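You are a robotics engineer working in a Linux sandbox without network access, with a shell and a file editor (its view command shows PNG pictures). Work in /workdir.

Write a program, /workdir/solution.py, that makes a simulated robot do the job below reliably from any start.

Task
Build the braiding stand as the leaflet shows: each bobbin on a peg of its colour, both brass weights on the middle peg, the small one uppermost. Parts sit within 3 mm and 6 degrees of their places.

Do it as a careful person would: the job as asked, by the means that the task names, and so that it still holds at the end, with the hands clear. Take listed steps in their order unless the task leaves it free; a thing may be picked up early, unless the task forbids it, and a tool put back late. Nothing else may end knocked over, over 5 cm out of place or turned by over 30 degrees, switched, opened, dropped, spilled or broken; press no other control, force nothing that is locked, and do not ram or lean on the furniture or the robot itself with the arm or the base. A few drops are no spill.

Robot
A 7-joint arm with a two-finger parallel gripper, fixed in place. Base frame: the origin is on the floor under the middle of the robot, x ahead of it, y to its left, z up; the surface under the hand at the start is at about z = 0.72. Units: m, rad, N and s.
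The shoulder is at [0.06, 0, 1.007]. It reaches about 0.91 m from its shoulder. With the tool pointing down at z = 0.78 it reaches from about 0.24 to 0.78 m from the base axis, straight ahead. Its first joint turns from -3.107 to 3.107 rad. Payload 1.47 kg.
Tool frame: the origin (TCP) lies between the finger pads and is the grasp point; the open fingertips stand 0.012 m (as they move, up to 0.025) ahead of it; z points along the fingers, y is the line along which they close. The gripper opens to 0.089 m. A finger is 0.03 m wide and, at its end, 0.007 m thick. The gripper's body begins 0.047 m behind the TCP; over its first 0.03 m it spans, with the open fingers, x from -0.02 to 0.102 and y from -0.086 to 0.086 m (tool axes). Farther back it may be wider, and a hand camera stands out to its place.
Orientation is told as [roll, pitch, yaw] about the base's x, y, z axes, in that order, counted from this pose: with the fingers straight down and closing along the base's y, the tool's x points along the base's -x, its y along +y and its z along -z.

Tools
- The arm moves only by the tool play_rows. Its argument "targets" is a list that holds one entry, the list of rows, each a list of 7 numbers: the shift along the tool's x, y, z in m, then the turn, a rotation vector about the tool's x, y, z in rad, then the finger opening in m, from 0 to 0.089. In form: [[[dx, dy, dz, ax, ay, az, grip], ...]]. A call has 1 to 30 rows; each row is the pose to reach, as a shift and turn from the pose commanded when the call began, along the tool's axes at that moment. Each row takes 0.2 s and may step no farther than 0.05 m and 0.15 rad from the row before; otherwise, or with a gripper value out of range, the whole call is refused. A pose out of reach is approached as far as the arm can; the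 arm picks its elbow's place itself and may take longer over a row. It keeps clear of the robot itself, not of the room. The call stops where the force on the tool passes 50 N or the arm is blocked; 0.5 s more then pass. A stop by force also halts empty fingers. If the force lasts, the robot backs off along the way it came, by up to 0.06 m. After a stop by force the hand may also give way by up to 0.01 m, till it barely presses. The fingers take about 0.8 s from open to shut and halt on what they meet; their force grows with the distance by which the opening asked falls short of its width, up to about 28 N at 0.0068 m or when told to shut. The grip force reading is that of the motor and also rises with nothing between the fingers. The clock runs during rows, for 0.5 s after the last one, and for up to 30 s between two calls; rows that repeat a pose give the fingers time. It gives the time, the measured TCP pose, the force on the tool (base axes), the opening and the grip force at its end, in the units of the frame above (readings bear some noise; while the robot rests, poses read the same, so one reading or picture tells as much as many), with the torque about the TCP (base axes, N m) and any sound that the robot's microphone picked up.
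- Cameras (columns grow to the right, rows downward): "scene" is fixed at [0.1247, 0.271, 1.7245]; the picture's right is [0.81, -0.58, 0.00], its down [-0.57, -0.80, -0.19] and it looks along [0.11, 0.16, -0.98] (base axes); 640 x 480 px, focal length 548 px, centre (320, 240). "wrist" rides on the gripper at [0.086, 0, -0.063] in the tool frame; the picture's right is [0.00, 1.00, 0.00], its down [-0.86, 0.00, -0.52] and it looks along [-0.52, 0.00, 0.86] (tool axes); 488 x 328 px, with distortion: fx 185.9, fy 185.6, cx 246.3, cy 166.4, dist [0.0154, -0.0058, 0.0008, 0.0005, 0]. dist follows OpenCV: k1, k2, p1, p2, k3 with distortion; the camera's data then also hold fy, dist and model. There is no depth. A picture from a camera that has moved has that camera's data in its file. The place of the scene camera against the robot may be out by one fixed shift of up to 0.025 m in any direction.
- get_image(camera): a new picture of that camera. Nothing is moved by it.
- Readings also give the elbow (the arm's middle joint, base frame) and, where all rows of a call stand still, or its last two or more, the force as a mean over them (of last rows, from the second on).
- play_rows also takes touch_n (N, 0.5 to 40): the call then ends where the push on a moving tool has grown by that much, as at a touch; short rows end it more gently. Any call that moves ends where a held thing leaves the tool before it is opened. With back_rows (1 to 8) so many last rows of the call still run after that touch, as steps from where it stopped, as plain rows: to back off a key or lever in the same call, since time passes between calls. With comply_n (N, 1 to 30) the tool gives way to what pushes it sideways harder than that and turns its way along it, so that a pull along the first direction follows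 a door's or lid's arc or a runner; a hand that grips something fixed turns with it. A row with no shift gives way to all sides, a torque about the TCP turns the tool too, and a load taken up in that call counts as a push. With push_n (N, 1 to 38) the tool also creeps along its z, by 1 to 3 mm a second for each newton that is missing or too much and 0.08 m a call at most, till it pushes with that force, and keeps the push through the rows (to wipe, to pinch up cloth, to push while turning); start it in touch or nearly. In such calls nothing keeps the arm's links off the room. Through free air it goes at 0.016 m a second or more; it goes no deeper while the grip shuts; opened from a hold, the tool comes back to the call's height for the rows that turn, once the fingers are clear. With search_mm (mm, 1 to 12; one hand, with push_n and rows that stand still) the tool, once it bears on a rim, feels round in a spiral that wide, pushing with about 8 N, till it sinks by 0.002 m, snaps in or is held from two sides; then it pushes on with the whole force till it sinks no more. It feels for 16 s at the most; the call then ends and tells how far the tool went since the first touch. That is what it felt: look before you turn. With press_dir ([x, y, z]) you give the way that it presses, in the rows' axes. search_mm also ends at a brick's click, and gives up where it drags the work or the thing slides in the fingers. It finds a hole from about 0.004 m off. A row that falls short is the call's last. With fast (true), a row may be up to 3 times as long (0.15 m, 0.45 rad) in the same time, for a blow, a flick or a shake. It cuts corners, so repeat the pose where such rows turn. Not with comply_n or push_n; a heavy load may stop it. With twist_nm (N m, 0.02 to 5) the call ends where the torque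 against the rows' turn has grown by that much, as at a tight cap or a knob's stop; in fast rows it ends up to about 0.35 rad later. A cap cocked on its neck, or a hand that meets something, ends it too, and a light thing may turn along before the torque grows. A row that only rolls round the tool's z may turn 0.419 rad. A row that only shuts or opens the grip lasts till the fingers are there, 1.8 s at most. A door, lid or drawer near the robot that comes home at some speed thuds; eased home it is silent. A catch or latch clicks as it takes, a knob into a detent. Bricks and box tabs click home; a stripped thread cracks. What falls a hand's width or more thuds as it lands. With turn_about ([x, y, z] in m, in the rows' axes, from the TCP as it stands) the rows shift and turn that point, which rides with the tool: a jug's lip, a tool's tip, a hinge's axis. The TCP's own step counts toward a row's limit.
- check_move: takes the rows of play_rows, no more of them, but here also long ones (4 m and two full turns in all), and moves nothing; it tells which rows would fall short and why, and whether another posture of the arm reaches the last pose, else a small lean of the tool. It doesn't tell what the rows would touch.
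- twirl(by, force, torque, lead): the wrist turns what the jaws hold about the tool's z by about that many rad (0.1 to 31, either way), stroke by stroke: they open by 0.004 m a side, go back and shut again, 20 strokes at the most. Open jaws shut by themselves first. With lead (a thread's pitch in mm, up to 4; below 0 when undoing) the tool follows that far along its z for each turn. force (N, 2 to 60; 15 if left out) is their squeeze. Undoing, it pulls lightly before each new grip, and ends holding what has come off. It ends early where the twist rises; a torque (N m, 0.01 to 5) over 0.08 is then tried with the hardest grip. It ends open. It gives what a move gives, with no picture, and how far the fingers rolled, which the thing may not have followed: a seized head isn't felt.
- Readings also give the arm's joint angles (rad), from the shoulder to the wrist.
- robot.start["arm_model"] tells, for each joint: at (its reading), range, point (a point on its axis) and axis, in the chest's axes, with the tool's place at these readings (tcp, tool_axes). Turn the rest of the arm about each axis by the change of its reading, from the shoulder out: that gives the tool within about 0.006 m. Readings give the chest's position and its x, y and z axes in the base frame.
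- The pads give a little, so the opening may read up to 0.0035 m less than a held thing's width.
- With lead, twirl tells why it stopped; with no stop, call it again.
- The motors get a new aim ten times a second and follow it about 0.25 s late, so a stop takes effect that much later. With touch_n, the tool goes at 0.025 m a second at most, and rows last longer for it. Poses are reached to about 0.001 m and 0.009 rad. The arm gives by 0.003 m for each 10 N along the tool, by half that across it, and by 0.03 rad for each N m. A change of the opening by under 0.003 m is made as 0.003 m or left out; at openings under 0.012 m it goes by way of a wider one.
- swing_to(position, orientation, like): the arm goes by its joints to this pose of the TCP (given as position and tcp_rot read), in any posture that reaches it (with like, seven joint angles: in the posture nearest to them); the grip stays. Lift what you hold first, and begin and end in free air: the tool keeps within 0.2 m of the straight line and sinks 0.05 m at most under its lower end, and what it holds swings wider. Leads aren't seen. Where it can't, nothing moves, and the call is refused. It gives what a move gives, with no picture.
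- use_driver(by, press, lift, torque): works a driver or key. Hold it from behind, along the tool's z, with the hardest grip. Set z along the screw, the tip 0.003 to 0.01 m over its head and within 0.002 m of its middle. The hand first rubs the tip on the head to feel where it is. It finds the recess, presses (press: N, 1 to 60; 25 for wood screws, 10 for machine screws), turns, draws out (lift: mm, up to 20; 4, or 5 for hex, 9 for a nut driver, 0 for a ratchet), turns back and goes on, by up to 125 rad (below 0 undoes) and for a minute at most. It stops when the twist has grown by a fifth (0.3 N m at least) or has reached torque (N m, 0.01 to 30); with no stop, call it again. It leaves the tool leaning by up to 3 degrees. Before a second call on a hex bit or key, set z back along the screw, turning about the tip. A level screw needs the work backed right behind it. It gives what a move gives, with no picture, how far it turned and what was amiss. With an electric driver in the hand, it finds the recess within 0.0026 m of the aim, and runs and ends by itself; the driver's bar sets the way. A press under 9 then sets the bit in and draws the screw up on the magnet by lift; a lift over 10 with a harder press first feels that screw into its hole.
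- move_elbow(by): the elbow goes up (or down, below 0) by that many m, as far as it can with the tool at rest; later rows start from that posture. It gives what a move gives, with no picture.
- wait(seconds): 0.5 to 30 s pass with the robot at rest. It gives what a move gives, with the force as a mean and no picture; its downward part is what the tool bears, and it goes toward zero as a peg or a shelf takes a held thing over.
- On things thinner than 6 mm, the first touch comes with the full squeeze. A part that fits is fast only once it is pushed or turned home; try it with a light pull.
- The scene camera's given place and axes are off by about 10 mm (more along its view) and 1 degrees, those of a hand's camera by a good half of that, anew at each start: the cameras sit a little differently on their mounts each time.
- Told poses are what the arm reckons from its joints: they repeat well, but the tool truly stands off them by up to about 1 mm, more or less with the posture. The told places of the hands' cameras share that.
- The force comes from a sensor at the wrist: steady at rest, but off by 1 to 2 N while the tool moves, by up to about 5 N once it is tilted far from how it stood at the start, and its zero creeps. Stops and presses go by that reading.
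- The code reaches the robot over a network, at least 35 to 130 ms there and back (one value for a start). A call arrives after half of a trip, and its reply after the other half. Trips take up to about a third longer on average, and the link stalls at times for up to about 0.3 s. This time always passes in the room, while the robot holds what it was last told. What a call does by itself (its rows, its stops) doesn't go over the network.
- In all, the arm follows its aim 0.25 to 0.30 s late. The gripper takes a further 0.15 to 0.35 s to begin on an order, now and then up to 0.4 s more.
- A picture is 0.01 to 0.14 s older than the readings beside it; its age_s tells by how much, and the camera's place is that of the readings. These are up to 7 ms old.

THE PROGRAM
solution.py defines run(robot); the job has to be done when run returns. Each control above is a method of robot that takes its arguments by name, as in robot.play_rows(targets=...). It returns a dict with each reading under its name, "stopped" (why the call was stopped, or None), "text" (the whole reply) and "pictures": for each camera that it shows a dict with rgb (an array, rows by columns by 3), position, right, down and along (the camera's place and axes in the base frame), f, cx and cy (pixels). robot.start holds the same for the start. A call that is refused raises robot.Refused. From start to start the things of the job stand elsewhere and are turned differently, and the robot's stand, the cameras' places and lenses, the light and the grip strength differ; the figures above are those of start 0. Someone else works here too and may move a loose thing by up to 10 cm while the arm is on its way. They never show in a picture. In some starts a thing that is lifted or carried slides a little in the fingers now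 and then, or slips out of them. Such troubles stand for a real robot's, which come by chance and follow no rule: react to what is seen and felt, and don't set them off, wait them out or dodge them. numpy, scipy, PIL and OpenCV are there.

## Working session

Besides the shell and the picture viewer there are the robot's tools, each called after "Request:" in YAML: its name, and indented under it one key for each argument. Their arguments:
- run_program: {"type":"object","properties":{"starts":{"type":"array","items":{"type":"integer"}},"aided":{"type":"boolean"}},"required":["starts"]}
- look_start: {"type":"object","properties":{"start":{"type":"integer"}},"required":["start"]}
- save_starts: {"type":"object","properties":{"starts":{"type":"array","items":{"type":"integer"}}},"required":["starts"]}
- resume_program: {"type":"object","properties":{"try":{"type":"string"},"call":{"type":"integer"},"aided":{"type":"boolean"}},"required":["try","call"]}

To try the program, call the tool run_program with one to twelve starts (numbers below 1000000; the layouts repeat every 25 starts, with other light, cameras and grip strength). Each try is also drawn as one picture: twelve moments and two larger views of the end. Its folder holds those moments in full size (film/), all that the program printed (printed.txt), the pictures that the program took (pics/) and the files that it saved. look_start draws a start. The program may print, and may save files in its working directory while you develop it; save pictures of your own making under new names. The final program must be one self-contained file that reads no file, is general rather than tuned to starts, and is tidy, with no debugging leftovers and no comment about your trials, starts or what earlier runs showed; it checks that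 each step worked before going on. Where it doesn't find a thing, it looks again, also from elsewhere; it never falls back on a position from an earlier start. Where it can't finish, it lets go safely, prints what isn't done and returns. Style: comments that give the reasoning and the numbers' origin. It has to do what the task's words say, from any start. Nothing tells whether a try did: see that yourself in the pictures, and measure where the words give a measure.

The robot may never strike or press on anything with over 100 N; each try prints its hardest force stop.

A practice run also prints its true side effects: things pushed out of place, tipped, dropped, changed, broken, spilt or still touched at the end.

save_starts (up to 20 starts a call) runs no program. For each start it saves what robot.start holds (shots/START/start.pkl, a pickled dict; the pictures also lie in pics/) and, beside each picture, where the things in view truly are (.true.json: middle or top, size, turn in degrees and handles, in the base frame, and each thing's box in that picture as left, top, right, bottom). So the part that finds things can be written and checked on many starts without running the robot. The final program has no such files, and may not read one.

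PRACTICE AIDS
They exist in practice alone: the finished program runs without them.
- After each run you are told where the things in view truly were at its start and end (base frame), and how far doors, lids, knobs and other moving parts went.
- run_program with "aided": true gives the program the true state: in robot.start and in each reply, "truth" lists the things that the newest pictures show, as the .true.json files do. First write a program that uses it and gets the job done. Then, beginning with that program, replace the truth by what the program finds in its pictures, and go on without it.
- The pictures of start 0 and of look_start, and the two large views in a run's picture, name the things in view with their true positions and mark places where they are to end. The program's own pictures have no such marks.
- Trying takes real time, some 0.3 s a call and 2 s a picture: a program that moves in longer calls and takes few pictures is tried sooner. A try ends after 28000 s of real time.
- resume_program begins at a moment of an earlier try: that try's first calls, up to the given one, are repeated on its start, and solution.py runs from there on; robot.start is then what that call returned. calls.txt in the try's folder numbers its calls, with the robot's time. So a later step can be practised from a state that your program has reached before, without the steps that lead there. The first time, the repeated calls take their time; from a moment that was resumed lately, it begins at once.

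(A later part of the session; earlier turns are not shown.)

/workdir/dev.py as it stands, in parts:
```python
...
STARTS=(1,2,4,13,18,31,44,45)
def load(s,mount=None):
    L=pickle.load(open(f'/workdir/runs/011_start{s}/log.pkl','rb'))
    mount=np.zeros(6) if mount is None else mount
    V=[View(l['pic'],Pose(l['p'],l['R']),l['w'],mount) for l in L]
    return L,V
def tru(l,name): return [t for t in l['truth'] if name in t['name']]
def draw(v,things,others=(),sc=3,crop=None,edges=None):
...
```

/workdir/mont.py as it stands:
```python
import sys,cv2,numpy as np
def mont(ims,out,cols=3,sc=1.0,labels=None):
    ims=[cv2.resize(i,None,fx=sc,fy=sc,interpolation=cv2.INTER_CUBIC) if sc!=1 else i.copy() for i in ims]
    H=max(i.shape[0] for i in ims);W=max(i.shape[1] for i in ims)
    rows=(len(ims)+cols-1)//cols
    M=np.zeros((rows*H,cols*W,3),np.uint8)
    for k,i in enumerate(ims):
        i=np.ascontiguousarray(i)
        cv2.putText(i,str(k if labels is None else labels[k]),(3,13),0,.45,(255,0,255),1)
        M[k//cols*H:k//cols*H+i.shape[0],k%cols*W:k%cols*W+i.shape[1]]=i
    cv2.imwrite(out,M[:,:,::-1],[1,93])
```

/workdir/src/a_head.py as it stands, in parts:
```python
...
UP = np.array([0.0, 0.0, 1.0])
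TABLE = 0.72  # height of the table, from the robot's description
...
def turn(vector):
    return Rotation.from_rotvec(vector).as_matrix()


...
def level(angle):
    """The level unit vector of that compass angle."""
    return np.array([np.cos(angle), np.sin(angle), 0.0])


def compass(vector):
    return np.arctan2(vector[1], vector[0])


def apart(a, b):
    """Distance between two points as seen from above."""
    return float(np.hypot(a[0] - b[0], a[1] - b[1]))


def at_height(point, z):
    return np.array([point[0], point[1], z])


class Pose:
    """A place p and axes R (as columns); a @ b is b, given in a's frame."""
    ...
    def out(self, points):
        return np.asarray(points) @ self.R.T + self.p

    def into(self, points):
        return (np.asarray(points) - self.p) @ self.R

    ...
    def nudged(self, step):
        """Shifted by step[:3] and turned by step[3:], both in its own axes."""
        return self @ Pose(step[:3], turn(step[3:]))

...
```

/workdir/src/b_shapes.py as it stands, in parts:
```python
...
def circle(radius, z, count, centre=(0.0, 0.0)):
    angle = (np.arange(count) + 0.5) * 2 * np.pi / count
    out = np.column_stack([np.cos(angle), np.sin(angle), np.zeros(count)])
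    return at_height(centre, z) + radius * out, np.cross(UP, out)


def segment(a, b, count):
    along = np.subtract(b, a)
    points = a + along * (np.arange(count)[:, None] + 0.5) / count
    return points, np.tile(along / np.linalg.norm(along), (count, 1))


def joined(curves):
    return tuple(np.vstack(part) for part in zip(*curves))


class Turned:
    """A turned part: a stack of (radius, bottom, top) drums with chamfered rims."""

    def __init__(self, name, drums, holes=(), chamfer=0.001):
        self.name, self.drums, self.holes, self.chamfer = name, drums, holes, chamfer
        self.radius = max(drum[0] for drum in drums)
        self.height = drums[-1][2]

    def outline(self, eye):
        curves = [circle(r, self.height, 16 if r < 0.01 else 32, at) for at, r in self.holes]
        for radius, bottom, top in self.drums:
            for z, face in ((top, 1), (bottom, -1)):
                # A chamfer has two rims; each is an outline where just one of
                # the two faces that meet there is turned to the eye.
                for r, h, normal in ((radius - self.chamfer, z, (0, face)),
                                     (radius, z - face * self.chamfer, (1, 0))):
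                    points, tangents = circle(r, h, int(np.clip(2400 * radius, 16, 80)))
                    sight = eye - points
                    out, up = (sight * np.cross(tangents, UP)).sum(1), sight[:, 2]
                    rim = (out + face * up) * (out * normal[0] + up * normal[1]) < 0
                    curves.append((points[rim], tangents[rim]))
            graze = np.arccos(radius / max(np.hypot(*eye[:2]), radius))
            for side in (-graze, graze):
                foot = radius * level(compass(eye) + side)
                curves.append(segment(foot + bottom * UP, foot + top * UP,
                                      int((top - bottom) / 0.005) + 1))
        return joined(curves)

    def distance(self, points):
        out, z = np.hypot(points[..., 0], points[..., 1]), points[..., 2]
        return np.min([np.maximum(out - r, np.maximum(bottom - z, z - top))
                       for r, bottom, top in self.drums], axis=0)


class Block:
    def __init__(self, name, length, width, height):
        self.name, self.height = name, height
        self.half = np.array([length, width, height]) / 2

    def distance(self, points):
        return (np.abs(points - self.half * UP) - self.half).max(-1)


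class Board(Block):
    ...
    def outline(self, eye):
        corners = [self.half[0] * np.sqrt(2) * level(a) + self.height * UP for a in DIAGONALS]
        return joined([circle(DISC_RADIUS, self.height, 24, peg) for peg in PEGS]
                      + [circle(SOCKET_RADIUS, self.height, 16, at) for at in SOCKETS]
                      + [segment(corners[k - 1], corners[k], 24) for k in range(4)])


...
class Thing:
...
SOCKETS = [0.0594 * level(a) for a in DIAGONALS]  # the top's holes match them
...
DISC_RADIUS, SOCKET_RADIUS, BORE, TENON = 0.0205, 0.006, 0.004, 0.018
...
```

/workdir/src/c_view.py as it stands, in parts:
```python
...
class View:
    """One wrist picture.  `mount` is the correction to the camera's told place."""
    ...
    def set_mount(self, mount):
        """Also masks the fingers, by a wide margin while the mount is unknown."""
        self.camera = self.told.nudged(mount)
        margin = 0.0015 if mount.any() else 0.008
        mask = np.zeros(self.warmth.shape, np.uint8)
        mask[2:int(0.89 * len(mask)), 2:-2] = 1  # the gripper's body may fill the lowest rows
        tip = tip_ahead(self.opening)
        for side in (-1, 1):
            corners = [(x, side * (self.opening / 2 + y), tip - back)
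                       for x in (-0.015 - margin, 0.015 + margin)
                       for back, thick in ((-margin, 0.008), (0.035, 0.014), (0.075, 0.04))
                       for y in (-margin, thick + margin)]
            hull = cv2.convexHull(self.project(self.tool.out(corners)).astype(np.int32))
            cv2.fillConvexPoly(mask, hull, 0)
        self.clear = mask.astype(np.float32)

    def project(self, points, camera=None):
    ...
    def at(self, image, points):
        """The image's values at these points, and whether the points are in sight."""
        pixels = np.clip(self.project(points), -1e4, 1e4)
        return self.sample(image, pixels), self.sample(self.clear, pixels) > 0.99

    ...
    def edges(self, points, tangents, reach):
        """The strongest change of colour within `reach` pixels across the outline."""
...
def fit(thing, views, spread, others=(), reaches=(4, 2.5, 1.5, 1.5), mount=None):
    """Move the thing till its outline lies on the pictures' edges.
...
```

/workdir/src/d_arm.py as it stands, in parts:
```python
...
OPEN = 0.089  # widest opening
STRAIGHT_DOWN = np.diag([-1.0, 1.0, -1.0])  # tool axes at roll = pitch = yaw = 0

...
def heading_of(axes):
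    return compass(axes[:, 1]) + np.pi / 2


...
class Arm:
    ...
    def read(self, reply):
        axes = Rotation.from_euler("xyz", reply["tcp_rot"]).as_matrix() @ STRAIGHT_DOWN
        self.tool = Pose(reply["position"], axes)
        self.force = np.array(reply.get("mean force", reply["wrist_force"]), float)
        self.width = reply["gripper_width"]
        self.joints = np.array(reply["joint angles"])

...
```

View /workdir/v/a.jpg

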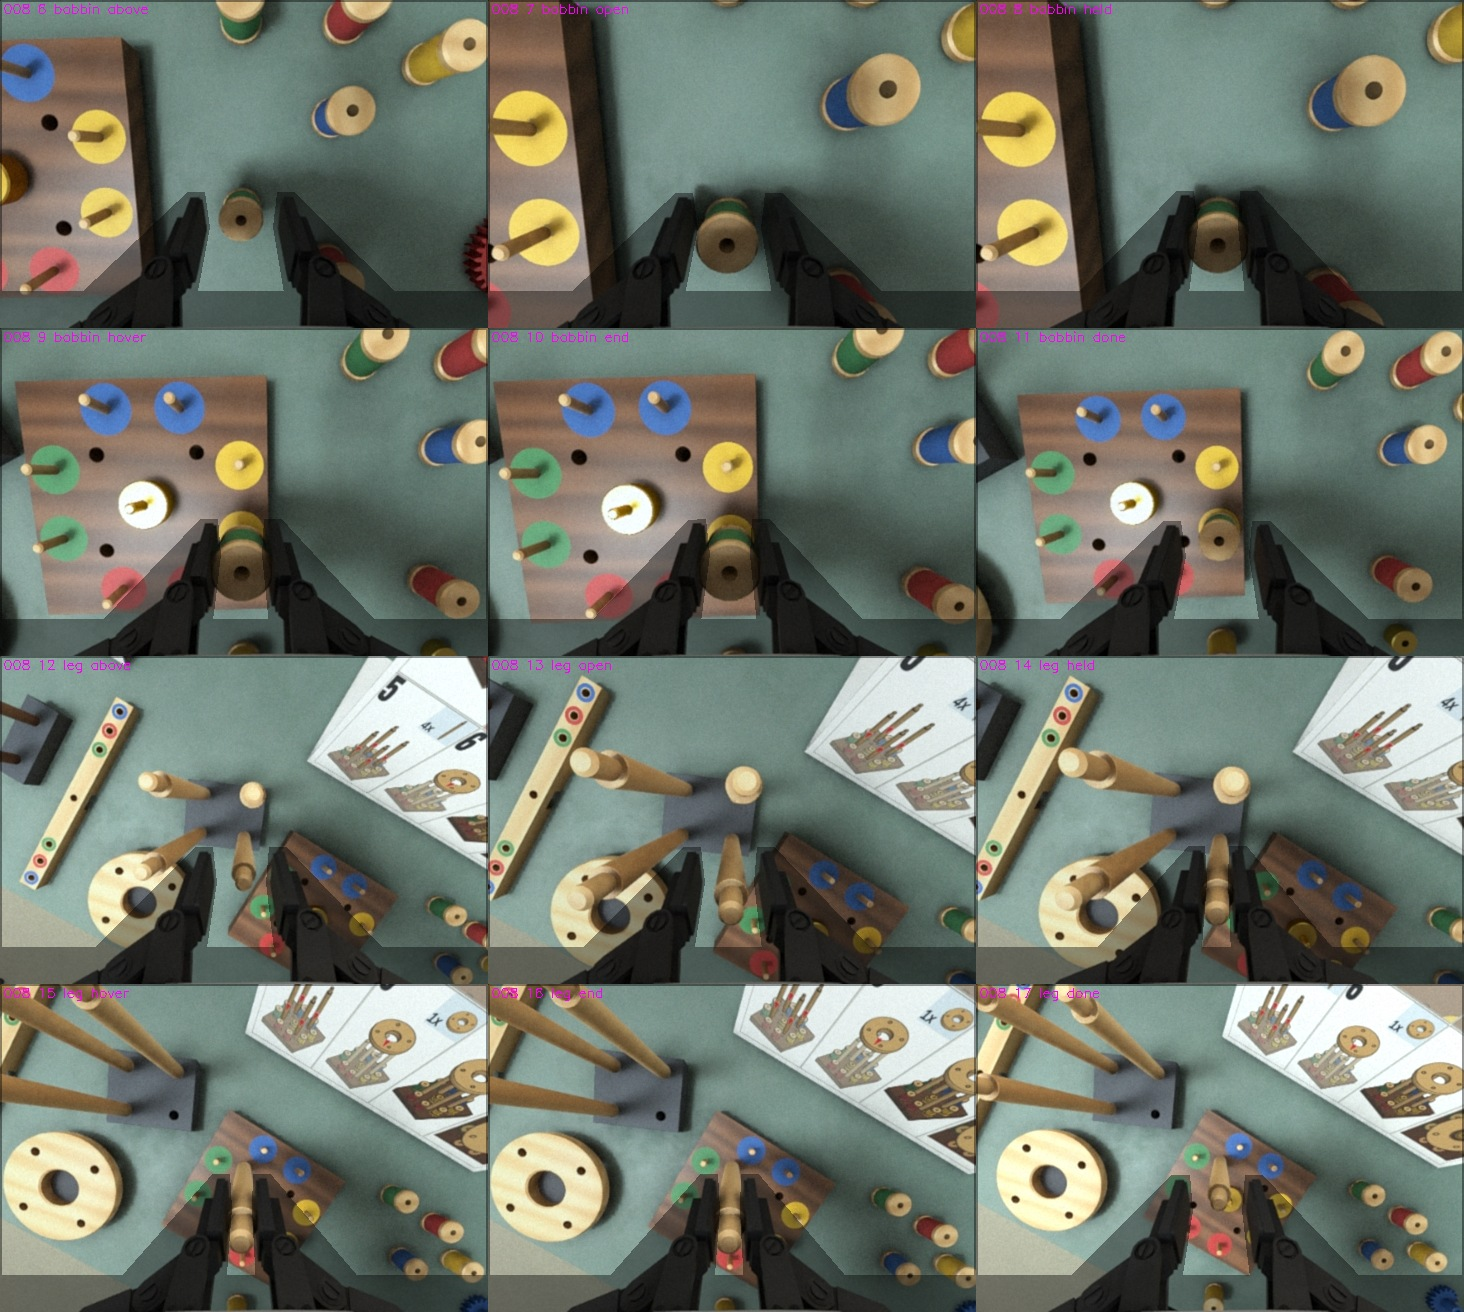

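```bash
cd /workdir && cat > t5.py <<'EOF'
from dev import *
C=pickle.load(open('cal.pkl','rb'))
def tcp(v,m):  # where a point seen at the told TCP's pixel really is (tool frame)
    return (v.tool.into(v.told.nudged(m).out(v.told.into(v.tool.p)))*1e3).round(1)
for s in STARTS:
    for sub in ([0,1,2,3,4,5],[1,3,4,5],[0,1,2,5,6,7,8,9],list(range(13))):
        m,p,R=C[s]; m=m.copy(); L,V=load(s,m); base=Thing(BASE,Pose(p,R))
        f=fit(base,[V[i] for i in sub if i<len(V)],[.02,.02,0,0,0,.1],reaches=(4,3,2,1.5,1.5),mount=m)
        print(s,len(sub),round(f,2),(m*1e3).round(1),tcp(V[0],m),((base.pose.p-p)*1e3).round(1))
L0=pickle.load(open('runs/004_start0/log.pkl','rb'))
for n in (6,10,16):
  m=np.zeros(6)
  V=[View(l['pic'],Pose(l['p'],l['R']),.089,m) for l in L0 if l['cam']=='wrist'][:n]
  base=Thing(BASE,Pose([.282,.475,TABLE],turn(UP*np.radians(-44))))
  print(fit(base,V,[.02,.02,0,0,0,.1],reaches=(9,9,7,7,5,3,2,1.5,1.5),mount=m),(m*1e3).round(1),base.pose.p,tcp(V[0],m))
print([round(heading_of(v.tool.R),1) for v in V])
EOF
python t5.py
```

```text
1 6 0.93 [-4.5 -2.1 11.   0.5  1.2  4.1] [-3.9 -4.5 10.6] [0. 0. 0.]
1 4 0.94 [-4.  -3.2 10.5 -2.9 -0.1  0.9] [-2.9 -4.  10.4] [-0. -0.  0.]
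1 8 0.89 [-4.5 -0.8 11.1  4.4  0.7  3.6] [-4.8 -4.6 10.3] [0.  0.2 0. ]
1 13 0.91 [-4.4 -0.8 11.2  4.1  0.8  3.8] [-4.8 -4.5 10.3] [0.1 0.  0. ]
2 6 0.93 [-0.2 -1.8  1.7 -6.2  6.7  4.5] [0.3 0.2 1.8] [0. 0. 0.]
2 4 0.94 [ 0.  -2.3  1.5 -7.6  6.   2.2] [0.7 0.5 1.8] [-0.  0.  0.]
2 8 0.93 [-0.1 -1.   1.5 -2.7  6.5  5.7] [-0.1  0.3  1.6] [ 0.6 -0.3  0. ]
2 13 0.93 [ 0.2 -1.   2.  -3.9  5.5  5.4] [-0.4  0.5  1.9] [0.2 0.  0. ]
4 6 0.94 [-0.3 -5.9 -0.8 -0.2  2.8  5.7] [ 5.4 -0.3  2.4] [0. 0. 0.]
4 4 0.95 [-1.  -6.9 -1.4 -3.   5.   2.7] [ 6.4 -0.6  2.1] [-0.1 -0.   0. ]
4 8 0.93 [-1.1 -5.3 -0.9  3.   3.2  4.8] [ 5.2 -1.   2.2] [-0.   0.9  0. ]
4 13 0.93 [-0.5 -5.3 -0.6  1.4  3.2  6.3] [ 4.9 -0.4  2.4] [0.1 0.  0. ]
13 6 0.91 [ 3.9 -1.3 -2.2  0.3  4.8 -4. ] [ 2.3  4.5 -1.2] [ 0. -0.  0.]
13 4 0.92 [ 3.9 -1.8 -2.3 -1.   4.9 -6.7] [ 2.6  4.7 -1.1] [-0. -0.  0.]
13 8 0.91 [ 3.4 -1.4 -2.2  1.7  5.5 -3.8] [ 2.4  4.1 -1. ] [0.6 0.  0. ]
13 13 0.91 [ 3.7 -1.7 -1.7 -0.4  5.1 -3.1] [ 2.3  4.3 -0.7] [0.1 0.1 0. ]
18 6 0.94 [-0.8 -3.1 -8.7  1.7  6.6  1.8] [ 7.3 -0.2 -5.7] [0. 0. 0.]
18 4 0.95 [-0.7 -3.9 -9.1 -0.6  6.   4. ] [ 8.  -0.3 -5.8] [ 0. -0. -0.]
18 8 0.9 [-0.7 -4.1 -8.7  0.5  6.5  1.8] [ 8.1 -0.1 -5.3] [0.5 0.4 0. ]
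18 13 0.9 [-0.6 -3.8 -8.5  0.1  6.   1.8] [ 7.7 -0.  -5.3] [0.1 0.1 0. ]
31 6 0.93 [ 0.4 -3.9 -2.2  1.6  6.5 -2.6] [4.5 1.2 0.3] [ 0. -0.  0.]
31 4 0.94 [-0.3 -4.4 -2.5 -0.   8.6 -4.6] [5.1 0.8 0.1] [-0.1 -0.   0. ]
31 8 0.92 [ 0.3 -4.  -2.2  2.8  7.3 -1.7] [4.7 1.1 0.4] [0.9 0.1 0. ]
31 13 0.92 [ 0.1 -3.5 -1.9  2.8  7.1 -2.3] [4.2 0.9 0.4] [ 0.1 -0.1  0. ]
44 6 0.94 [  2.8  -2.6 -10.4   7.    2.5  -0.2] [ 8.   3.1 -6.9] [ 0. -0.  0.]
44 4 0.94 [  2.5  -3.1 -10.6   5.5   3.3   1. ] [ 8.5  2.8 -7. ] [-0.1 -0.   0. ]
44 8 0.91 [ 2.3 -2.8 -9.7  6.2  4.6  0.1] [ 7.8  2.8 -6.4] [ 0.1 -0.6  0. ]
44 13 0.9 [ 2.3 -3.1 -9.7  5.4  3.7  0.3] [ 8.1  2.7 -6.3] [ 0.  -0.1  0. ]
45 6 0.89 [ 4.2  5.4 -6.7 -4.2  5.4 -2.9] [-1.4  4.8 -8.9] [0. 0. 0.]
45 4 0.9 [ 4.5  4.7 -6.9 -6.2  4.5 -3.9] [-0.9  5.1 -8.9] [-0. -0.  0.]
45 8 0.87 [ 3.5  4.9 -6.1 -4.9  4.5 -3.2] [-1.4  4.1 -8.2] [0.1 0.7 0. ]
45 13 0.87 [ 4.1  5.7 -5.6 -3.5  5.9 -2.5] [-2.2  4.7 -8.1] [-0.  -0.1  0. ]
0.9006622516556292 [ 1.9 -3.8 -7.3 -8.   9.1  1.5] [0.28290929 0.474578   0.72      ] [ 6.5  2.8 -5. ]
0.8989381179055291 [ 2.2 -3.6 -7.3 -6.9  7.9  4.8] [0.28294286 0.47464741 0.72      ] [ 6.4  2.8 -5. ]
0.8829670329670329 [ 2.6 -3.3 -7.4 -5.6  6.1  6. ] [0.28286092 0.47464919 0.72      ] [ 6.3  3.  -5.1]
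[np.float64(1.1), np.float64(1.1), np.float64(1.1), np.float64(1.1), np.float64(2.6), np.float64(3.7), np.float64(3.7), np.float64(1.4), np.float64(1.4), np.float64(1.4), np.float64(1.7), np.float64(1.7), np.float64(0.6), np.float64(0.6), np.float64(0.6), np.float64(0.6)]
```

```bash
cd /workdir && python - <<'EOF'
import re
s=open('src/c_view.py').read()
old=s[s.index("        for side in (-1, 1):\n            corners"):s.index("        self.clear = mask")]
new='''        for side, (near, far) in itertools.product((-1, 1), zip(FINGER, FINGER[1:])):
            corners = [(x, side * (self.opening / 2 + y), tip - back + (margin if back == 0 else 0))
                       for x in (-0.015 - margin, 0.015 + margin)
                       for back, thick in (near, far) for y in (-margin / 2, thick + margin)]
            hull = cv2.convexHull(self.project(self.tool.out(corners)).round().astype(np.int32))
            cv2.fillConvexPoly(mask, hull, 0)
'''
s=s.replace(old,new); open('src/c_view.py','w').write(s)
s=open('src/d_arm.py').read()
s=s.replace("STRAIGHT_DOWN =","FINGER = [(0, 0.007), (0.035, 0.013), (0.05, 0.025), (0.075, 0.04)]  # behind its tip: how thick\nSTRAIGHT_DOWN =",1)
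open('src/d_arm.py','w').write(s)
EOF
cat > t6.py <<'EOF'
from dev import *
m=np.array([2.6,-3.3,-7.4,-5.6,6.1,6.])*1e-3
L=pickle.load(open(f'runs/008_start0/log.pkl','rb'))
V=[View(l['pic'],Pose(l['p'],l['R']),l['w'],m) for l in L]
ims=[];lab=[]
for i,name,shape,k in ((2,'large',LARGE,0),(3,'large',LARGE,0),(7,'bobbin',BOBBIN,0),(9,'bobbin',BOBBIN,0),(8,'blue',BOBBIN,0),(6,'yellow',BOBBIN,0),(13,' leg',LEG,0),(15,' leg',LEG,0),(14,' leg',LEG,1)):
    v=V[i]; ts=sorted([t for t in tru(L[i],name) if v.at(v.clear,np.array([t['centre']]))[1][0] or name==' leg' or 'w' in name[:0]] or tru(L[i],name),key=lambda t:apart(t['centre'],v.tool.p)); t=ts[k]
    p=np.array(t['centre'])-UP*shape.height/2
    if p[2]<.722:p[2]=.72
    th=Thing(shape,Pose(p))
    f=fit(th,[v],[.003,.003,.0003,.01,.01,0]); print(i,name,round(f,2),((th.pose.p-p)*1e3).round(1),(v.tool.into(th.pose.out(UP*shape.height))*1e3).round(1),th.pose.R[:2,2].round(3))
    ims.append(draw(v,[th],sc=5,crop=100)); lab.append(f'{i} {name}')
mont(ims,'v/a.jpg',3,1,lab)
EOF
python t6.py
```

```text
2 large 1.0 [0.3 0.5 0.2] [ 0.2  0.3 15.3] [-0.002  0.002]
3 large 0.92 [ 0.8 -0.2  0.2] [-0.3  0.1 16.1] [0.    0.006]
7 bobbin 0.66 [0.9 0.4 0.4] [ 5.7 -0.7 -5.9] [ 0.002 -0.006]
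9 bobbin 0.63 [ 1.8 -0.1  0.4] [ 5.4  0.6 -5.5] [-0.004  0.001]
8 blue 0.57 [1.4 0.7 0.9] [77.4 76.9 27.8] [0.005 0.006]
6 yellow 0.65 [0.9 0.3 0.4] [ 97.5 154.2  81.3] [0.019 0.002]
13  leg 0.87 [0.8 1.  0.2] [ 13.5   1.6 -18.8] [ 0.001 -0.001]
15  leg 0.74 [1.  0.6 0.3] [ 13.4   0.4 -18.4] [-0.002  0.003]
14  leg 0.9 [0.7 1.  0.7] [67.4  8.6  6.3] [ 0.002 -0.003]
```

View /workdir/v/a.jpg

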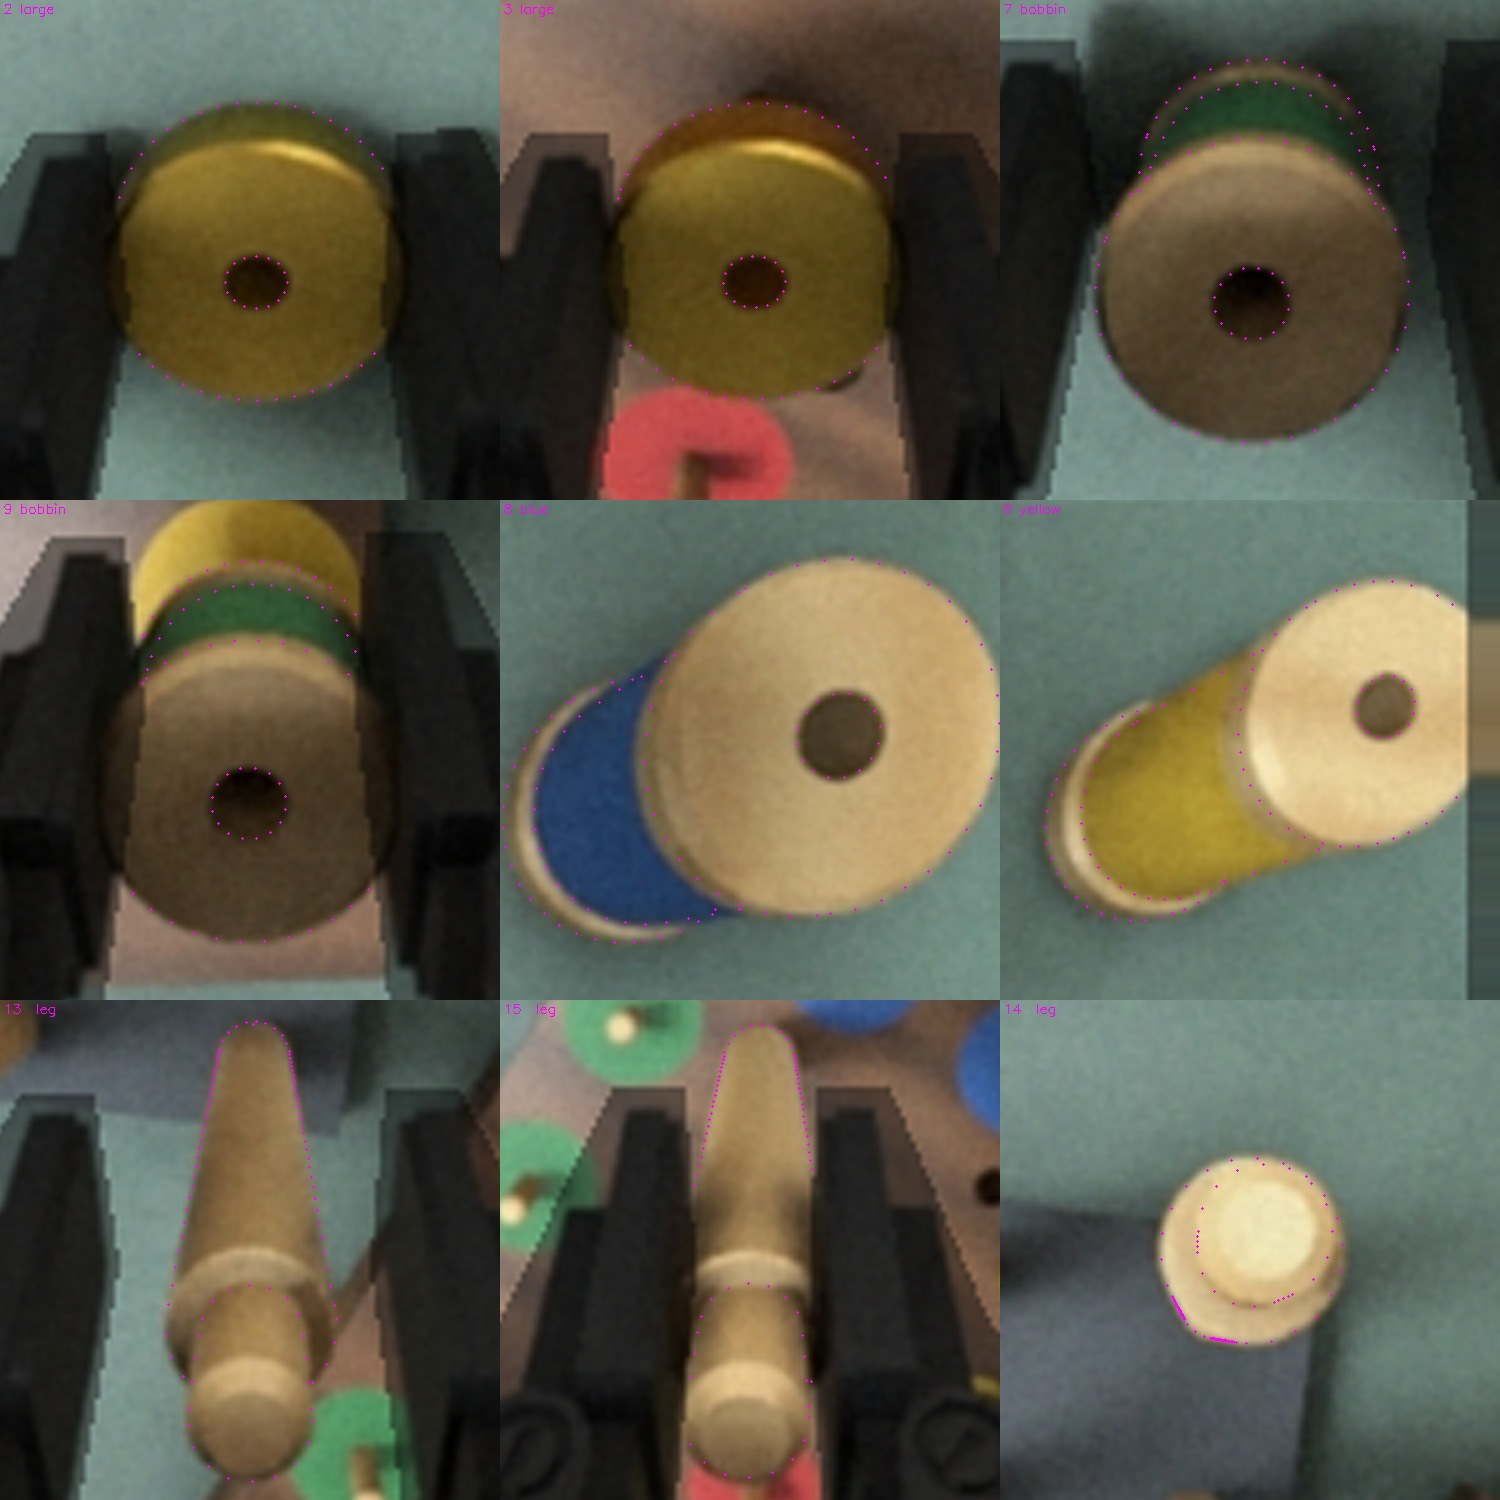

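```bash
cd /workdir && cat > t7.py <<'EOF'
from dev import *
C=pickle.load(open('cal.pkl','rb'))
D={'bobbin':[],'large':[],'small':[],' leg':[],'top':[]}
for s in STARTS:
    m,p,R=C[s]; m=m.copy(); L,V=load(s,m); base=Thing(BASE,Pose(p,R)); fit(base,V,[.02,.02,0,0,0,.1],reaches=(3,2,1.5),mount=m)
    for l,v in zip(L[6:],V[6:]):
        for name in D:
            for t in tru(l,name):
                c=np.array(t['centre'])
                if np.linalg.norm(c-v.camera.p)<(.32 if name==' leg' else .23) and v.at(v.clear,c[None])[1][0] and t['tilt']==0: D[name].append((v,c,t))
print({k:len(v) for k,v in D.items()})
def score(name,shape):
    o=[];e=[]
    for v,c,t in D[name][:40]:
        z={'top':.734,' leg':.728}.get(name,.72)
        th=Thing(shape,Pose(at_height(c,z),turn(UP*np.radians(t['yaw']))))
        fit(th,[v],[.002,.002,.0002,0,0,.02*(name=='top')],reaches=(2.5,1.5))
        p,tg=v.outline(th)
        if len(p)<10: continue
        W=th.pose.out(p); px,n,f=v.edges(W,tg@th.pose.R.T,1.5); r=((v.project(W)-px)*n).sum(1)
        o.append(np.mean(f/(1+(r/.3)**2))); e.append((th.pose.p-c)[:2])
    return np.mean(o),np.sqrt(np.mean(np.square(e)))*1e3
def opt(name,mk,x,st):
    x=np.array(x,float); best=score(name,mk(x))
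    for rnd in range(2):
      for i in range(len(x)):
        for sg in (1,-1):
            while True:
                y=x.copy(); y[i]+=sg*st[i]/(1+rnd); sc=score(name,mk(y*1))
                if sc[0]>best[0]: best,x=sc,y
                else: break
    print(name,(x*1e3).round(2),best,flush=True)
opt('bobbin',lambda x:Turned('b',[(x[0],0,x[1]),(x[2],x[1],.036-x[1]),(x[0],.036-x[1],.036)],[((0,0),x[3])],x[4]),[.017,.005,.0152,.004,.0015],[.0002,.0004,.0003,.0002,.0004])
for n,r in (('large',.02),('small',.0145)): opt(n,lambda x:Turned('b',[(x[0],0,.013)],[((0,0),x[1])],x[2]),[r,.004,.001],[.0002,.0002,.0004])
opt(' leg',lambda x:Turned('l',[(x[0],0,.018),(x[1],.018,x[2]),(x[0],x[2],.186)],(),x[3]),[.0057,.0095,.168,.001],[.0002,.0002,.001,.0004])
opt('top',lambda x:Turned('t',[(x[0],0,.018)],[((0,0),x[1])]+[(x[2]*level(a),x[3]) for a in DIAGONALS],x[4]),[.081,.0266,.0594,.006,.002],[.0003,.0003,.0003,.0002,.0004])
EOF
python t7.py
```

```text
{'bobbin': 74, 'large': 10, 'small': 13, ' leg': 34, 'top': 1}
bobbin [17.1   3.6  15.35  4.1   1.9 ] (np.float64(0.522793335383908), np.float64(0.654893724132074))
large [19.2  4.   0.6] (np.float64(0.6195099648988435), np.float64(0.3903376464490086))
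small [13.8  4.   0.2] (np.float64(0.6023287696642823), np.float64(0.4410405855006489))
 leg [  5.9   9.6 168.    0.8] (np.float64(0.6538158375516367), np.float64(0.6244624355202704))
top [79.8  26.15 59.4   5.9   2.  ] (np.float64(0.8657474655292947), np.float64(0.24585070033701953))
```

```bash
cd /workdir && python - <<'EOF'
s=open('src/b_shapes.py').read()
a=s.index("class Turned:"); b=s.index("class Block:")
s=s[:a]+'''class Turned:
    """A turned part, the same either way up.

    `half` is its profile, as (radius, height), from the underside to the middle.
    """

    def __init__(self, name, height, half, holes=()):
        self.name, self.height, self.holes = name, height, holes
        self.profile = np.array(half + [(r, height - z) for r, z in reversed(half)])
        self.radius = self.profile[:, 0].max()
        sides = np.diff(self.profile, axis=0)
        sides /= np.linalg.norm(sides, axis=1, keepdims=True)
        self.normals = np.vstack([(0, -1), sides[:, ::-1] * [1, -1], (0, 1)])

    def outline(self, eye):
        curves = [circle(r, self.height, 16 if r < 0.01 else 32, at) for at, r in self.holes]
        for (radius, z), below, above in zip(self.profile, self.normals, self.normals[1:]):
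            # A rim shows where just one of its two faces is turned to the eye,
            # or both are and they meet at a right angle.
            points, tangents = circle(radius, z, int(np.clip(2400 * radius, 16, 80)))
            sight = eye - points
            sight = np.column_stack([(sight * np.cross(tangents, UP)).sum(1), sight[:, 2]])
            faces = (sight @ below > 0).astype(int) + (sight @ above > 0)
            shows = (faces == 1) | ((faces == 2) & (below @ above < 0.1))
            curves.append((points[shows], tangents[shows]))
        for (radius, bottom), (next_radius, top) in zip(self.profile, self.profile[1:]):
            if radius == next_radius and np.hypot(*eye[:2]) > 2 * radius:
                for side in (-1, 1):
                    foot = radius * level(compass(eye) + side * np.arccos(radius / np.hypot(*eye[:2])))
                    curves.append(segment(foot + bottom * UP, foot + top * UP, int((top - bottom) / 0.006) + 1))
        return joined(curves)

    def distance(self, points):
        z = points[..., 2]
        out = np.hypot(points[..., 0], points[..., 1]) - np.interp(z, *self.profile.T[::-1])
        return np.maximum(out, np.maximum(-z, z - self.height))


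'''+s[b:]
a=s.index("LARGE = ")
s=s[:a]+'''LARGE = Turned("large weight", 0.013, [(0.0193, 0)], [((0, 0), BORE)])
SMALL = Turned("small weight", 0.013, [(0.0138, 0)], [((0, 0), BORE)])
BOBBIN = Turned("bobbin", 0.036, [(0.0155, 0), (0.017, 0.0015), (0.017, 0.0045), (0.0153, 0.0045)],
                [((0, 0), BORE)])
LEG = Turned("leg", 0.186, [(0.0046, 0), (0.0058, 0.0012), (0.0058, TENON), (0.0095, TENON)])
TOP = Turned("top", 0.018, [(0.0795, 0), (0.081, 0.0015)],
             [((0, 0), 0.0262)] + [(at, SOCKET_RADIUS) for at in SOCKETS])
'''
open('src/b_shapes.py','w').write(s)
s=open('t7.py').read()
s=s[:s.index("opt('bobbin'")].replace(" and t['tilt']==0","").replace("<(.32 if name==' leg' else .23)","<(.32 if name in(' leg','top') else .23)")+'''
opt('bobbin',lambda x:Turned('b',.036,[(x[0]-x[4],0),(x[0],x[4]),(x[0],x[1]),(x[2],x[1])],[((0,0),x[3])]),[.017,.0045,.0152,.004,.0015],[.0002,.0004,.0003,.0002,.0004])
for n,r in (('large',.0193),('small',.0138)): opt(n,lambda x:Turned('b',.013,[(x[0],0)],[((0,0),x[1])]),[r,.004],[.0002,.0002])
opt(' leg',lambda x:Turned('l',.186,[(x[0]-x[3],0),(x[0],x[3]),(x[0],x[2]),(x[1],x[2])]),[.0058,.0095,.018,.0012],[.0002,.0002,.001,.0004])
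'''
open('t7.py','w').write(s)
EOF
python t7.py
```

```text
{'bobbin': 74, 'large': 10, 'small': 13, ' leg': 34, 'top': 10}
bobbin [17.   5.1 14.9  4.1  1.5] (np.float64(0.4428369599107526), np.float64(0.5952645551282643))
large [19.1  3.9] (np.float64(0.59223162147349), np.float64(0.35829336554412217))
small [13.7  3.9] (np.float64(0.5826831840726179), np.float64(0.4563761714716077))
 leg [ 5.8  9.6 18.5  1.2] (np.float64(0.6300078112789382), np.float64(0.6547310446005435))
```

```bash
cd /workdir && sed -i 's/(0.017, 0.0045), (0.0153, 0.0045)/(0.017, 0.005), (0.015, 0.005)/; s/(0.0193, 0)/(0.0192, 0)/' src/b_shapes.py && python t6.py
```

```text
2 large 0.71 [0.4 1.  0.6] [ 0.9  0.4 14.9] [-0.     0.006]
3 large 0.69 [1.  0.5 0.8] [ 0.6  0.1 15.6] [0.003 0.008]
7 bobbin 0.72 [1.1 0.7 0.5] [ 5.8 -0.7 -6. ] [-0.001 -0.01 ]
9 bobbin 0.63 [ 1.7 -0.   0.4] [ 5.4  0.6 -5.5] [-0.005 -0.001]
8 blue 0.69 [1.9 0.5 0.6] [77.4 77.2 28.1] [0.002 0.006]
6 yellow 0.67 [1.3 0.4 0.4] [ 97.4 153.9  81.2] [-0.002  0.004]
13  leg 0.89 [0.8 0.9 0.1] [ 13.5   1.5 -18.8] [ 0.001 -0.   ]
15  leg 0.79 [1.1 0.6 0.5] [ 13.    0.3 -18.8] [-0.004 -0.   ]
14  leg 0.75 [0.6 0.8 0.3] [67.4  8.6  6.7] [ 0.002 -0.001]
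```

View /workdir/v/a.jpg

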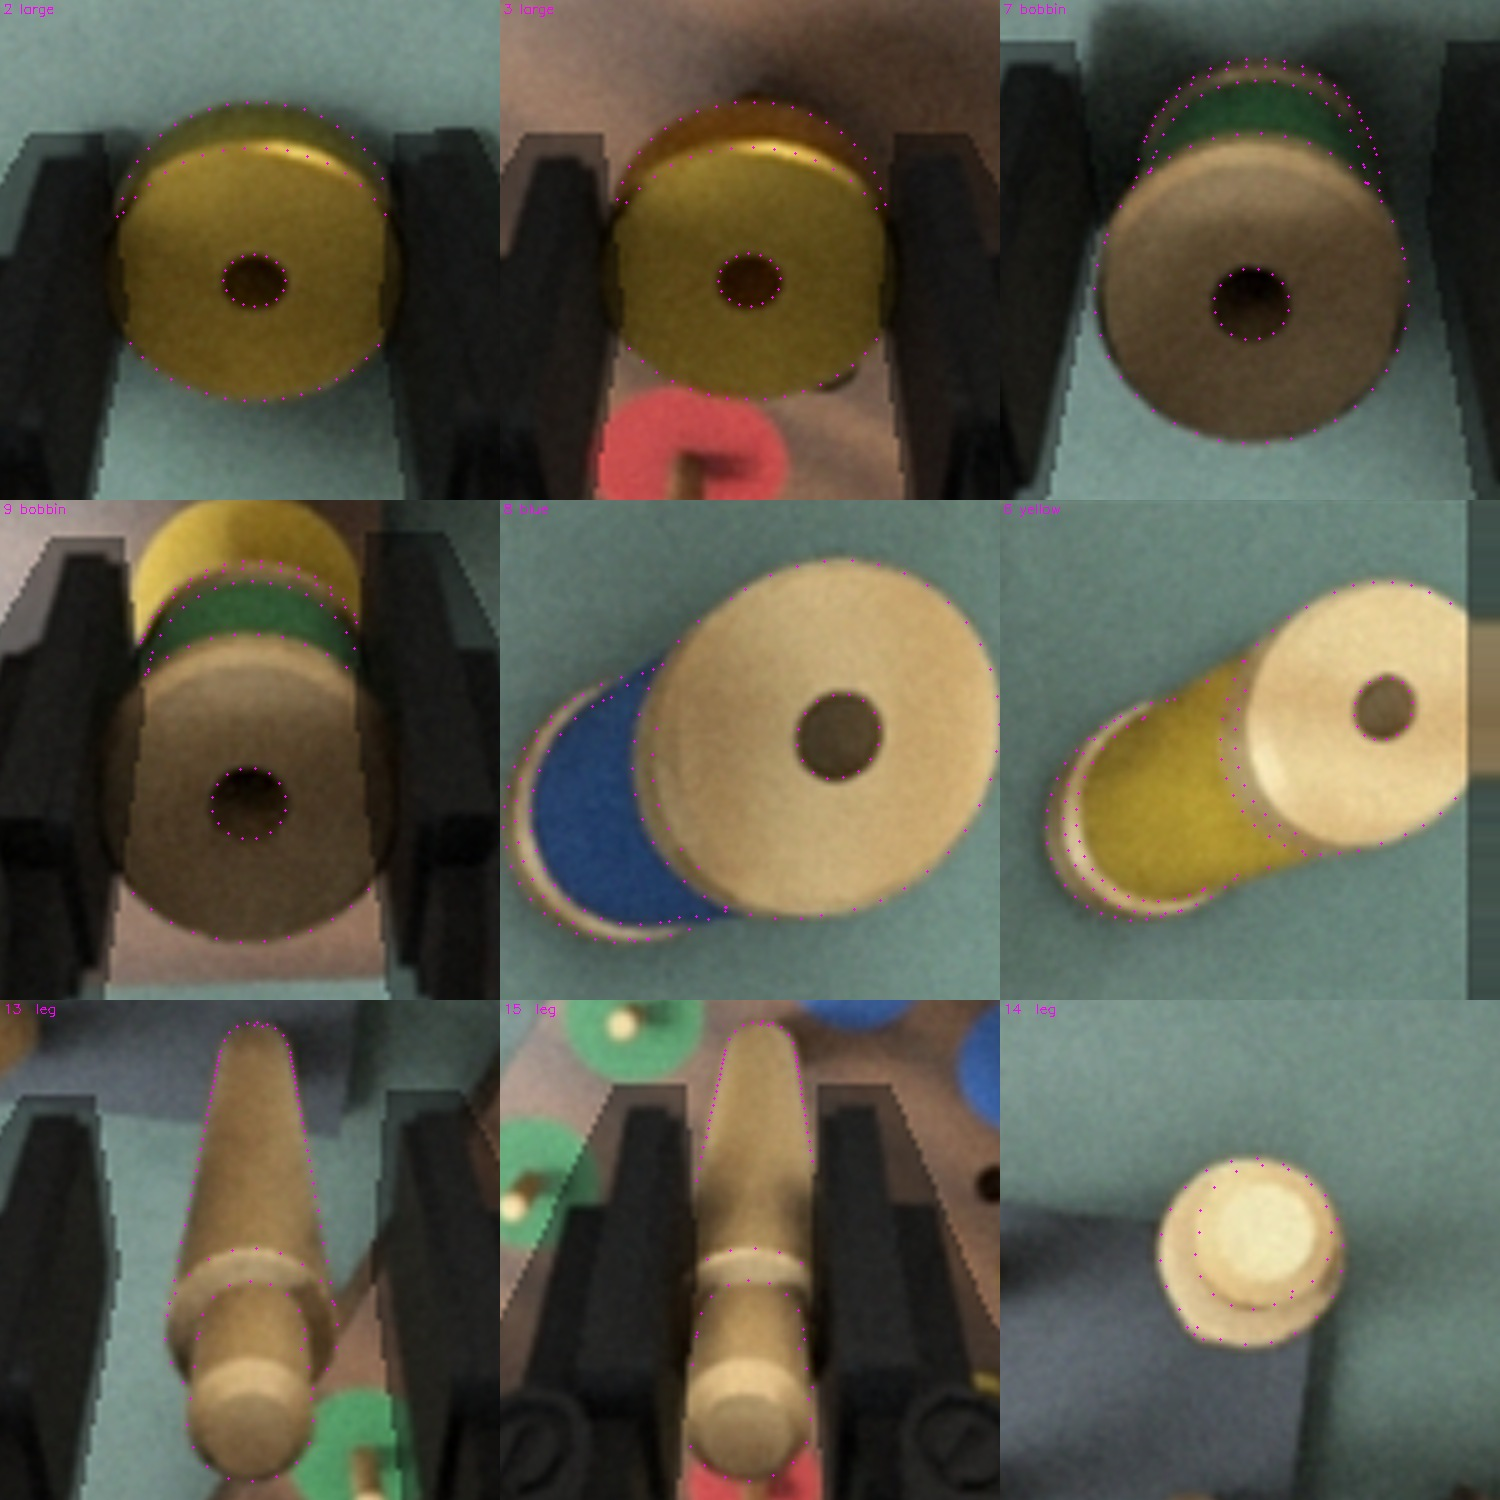

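```bash
cd /workdir && python - <<'EOF'
s=open('src/b_shapes.py').read()
s=s.replace("[(0.0192, 0)]","[(0.0192, 0), (0.020, 0.0008)]").replace("[(0.0138, 0)]","[(0.0137, 0), (0.0145, 0.0008)]")
s=s.replace("""or both are and they meet at a right angle.""","""or both are and they meet in a corner.""")
s=s.replace("(below @ above < 0.1))","(below[0] * above[1] < below[1] * above[0]))")
open('src/b_shapes.py','w').write(s)
EOF
cat > t8.py <<'EOF'
from dev import *
C=pickle.load(open('cal.pkl','rb'))
ims=[]
for s in STARTS:
    m,p,R=C[s]; L,V=load(s,m); A=Map(p,.6,.003)
    st=[];
    for v in V[:7]:
        c,seen=v.at(v.rgb,A.points(TABLE)); c[~seen]=np.nan; st.append(c)
    st=np.array(st)
    with np.errstate(all='ignore'):
        import warnings; warnings.simplefilter('ignore')
        ims.append(np.nan_to_num(np.nanmin(st,0)*1.3).clip(0,255).astype(np.uint8)[::-1])
mont(ims,'v/a.jpg',4,1,STARTS)
EOF
python t8.py
```

```text
(no output)
```

View /workdir/v/a.jpg

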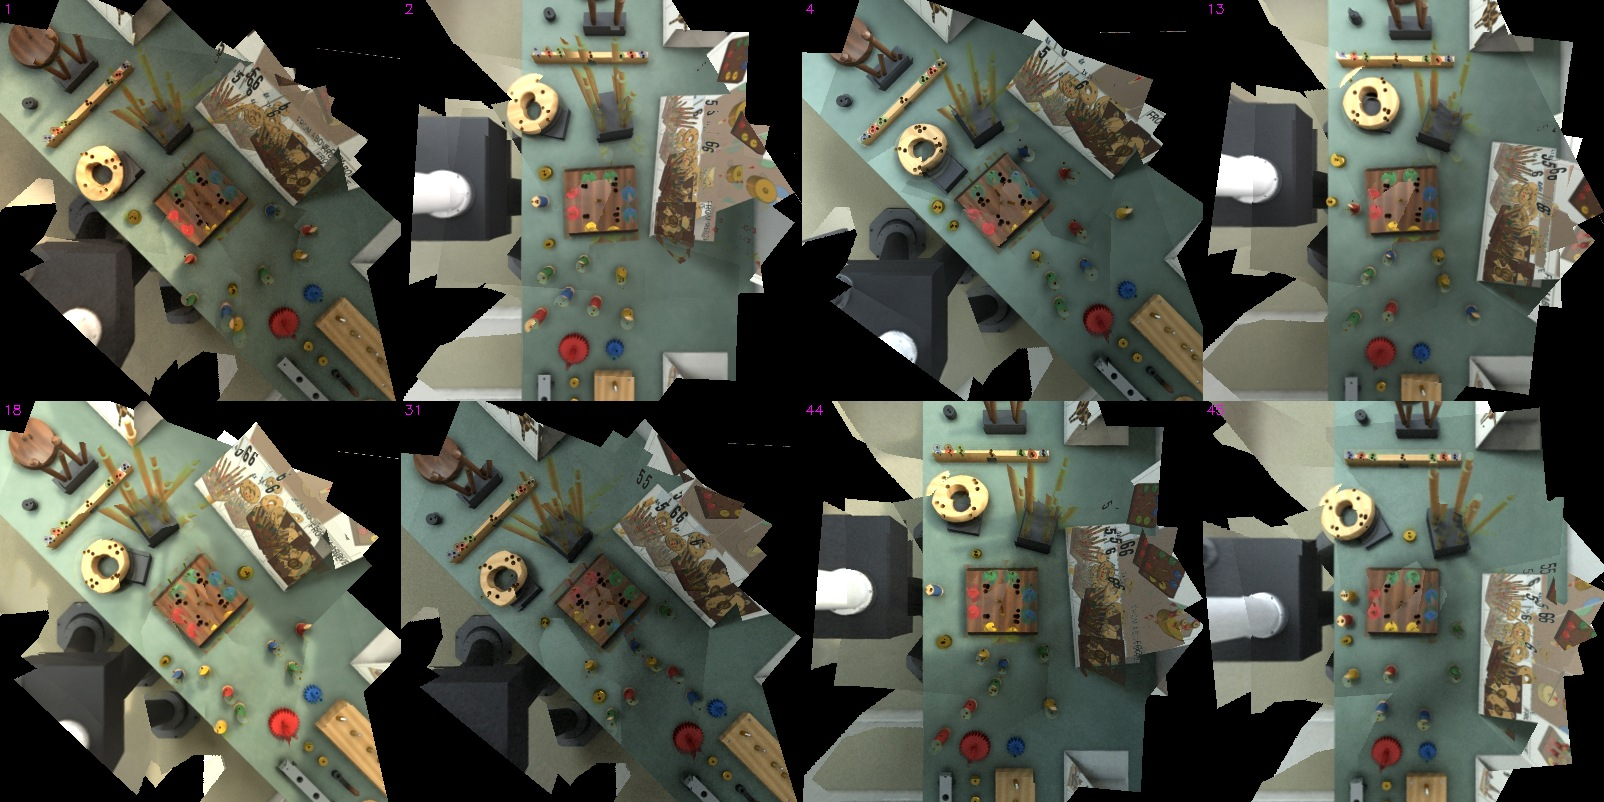

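```bash
cd /workdir && ls runs/008_start0/film runs/011_start2/film | head -40; python -c "
import cv2,glob
from mont import *
f=sorted(glob.glob('runs/008_start0/film/*'))
ims=[cv2.imread(x)[:,:,::-1] for x in f]; print([i.shape for i in ims])
g=sorted(glob.glob('runs/011_start2/film/*'))
ims2=[cv2.imread(x)[:,:,::-1] for x in g]
mont([ims[3],ims[9],ims2[4],ims2[9]],'v/a.jpg',2,1)"
```

```text
runs/008_start0/film:
00_0s.png
01_26s.png
02_50s.png
03_77s.png
04_104s.png
05_131s.png
06_163s.png
07_203s.png
08_251s.png
09_330s.png
10_407s.png
11_501s.png

runs/011_start2/film:
00_0s.png
01_5s.png
02_12s.png
03_18s.png
04_24s.png
05_32s.png
06_38s.png
07_43s.png
08_49s.png
09_56s.png
10_62s.png
11_64s.png
[(400, 640, 3), (400, 640, 3), (400, 640, 3), (400, 640, 3), (400, 640, 3), (400, 640, 3), (400, 640, 3), (400, 640, 3), (400, 640, 3), (400, 640, 3), (400, 640, 3), (400, 640, 3)]
```

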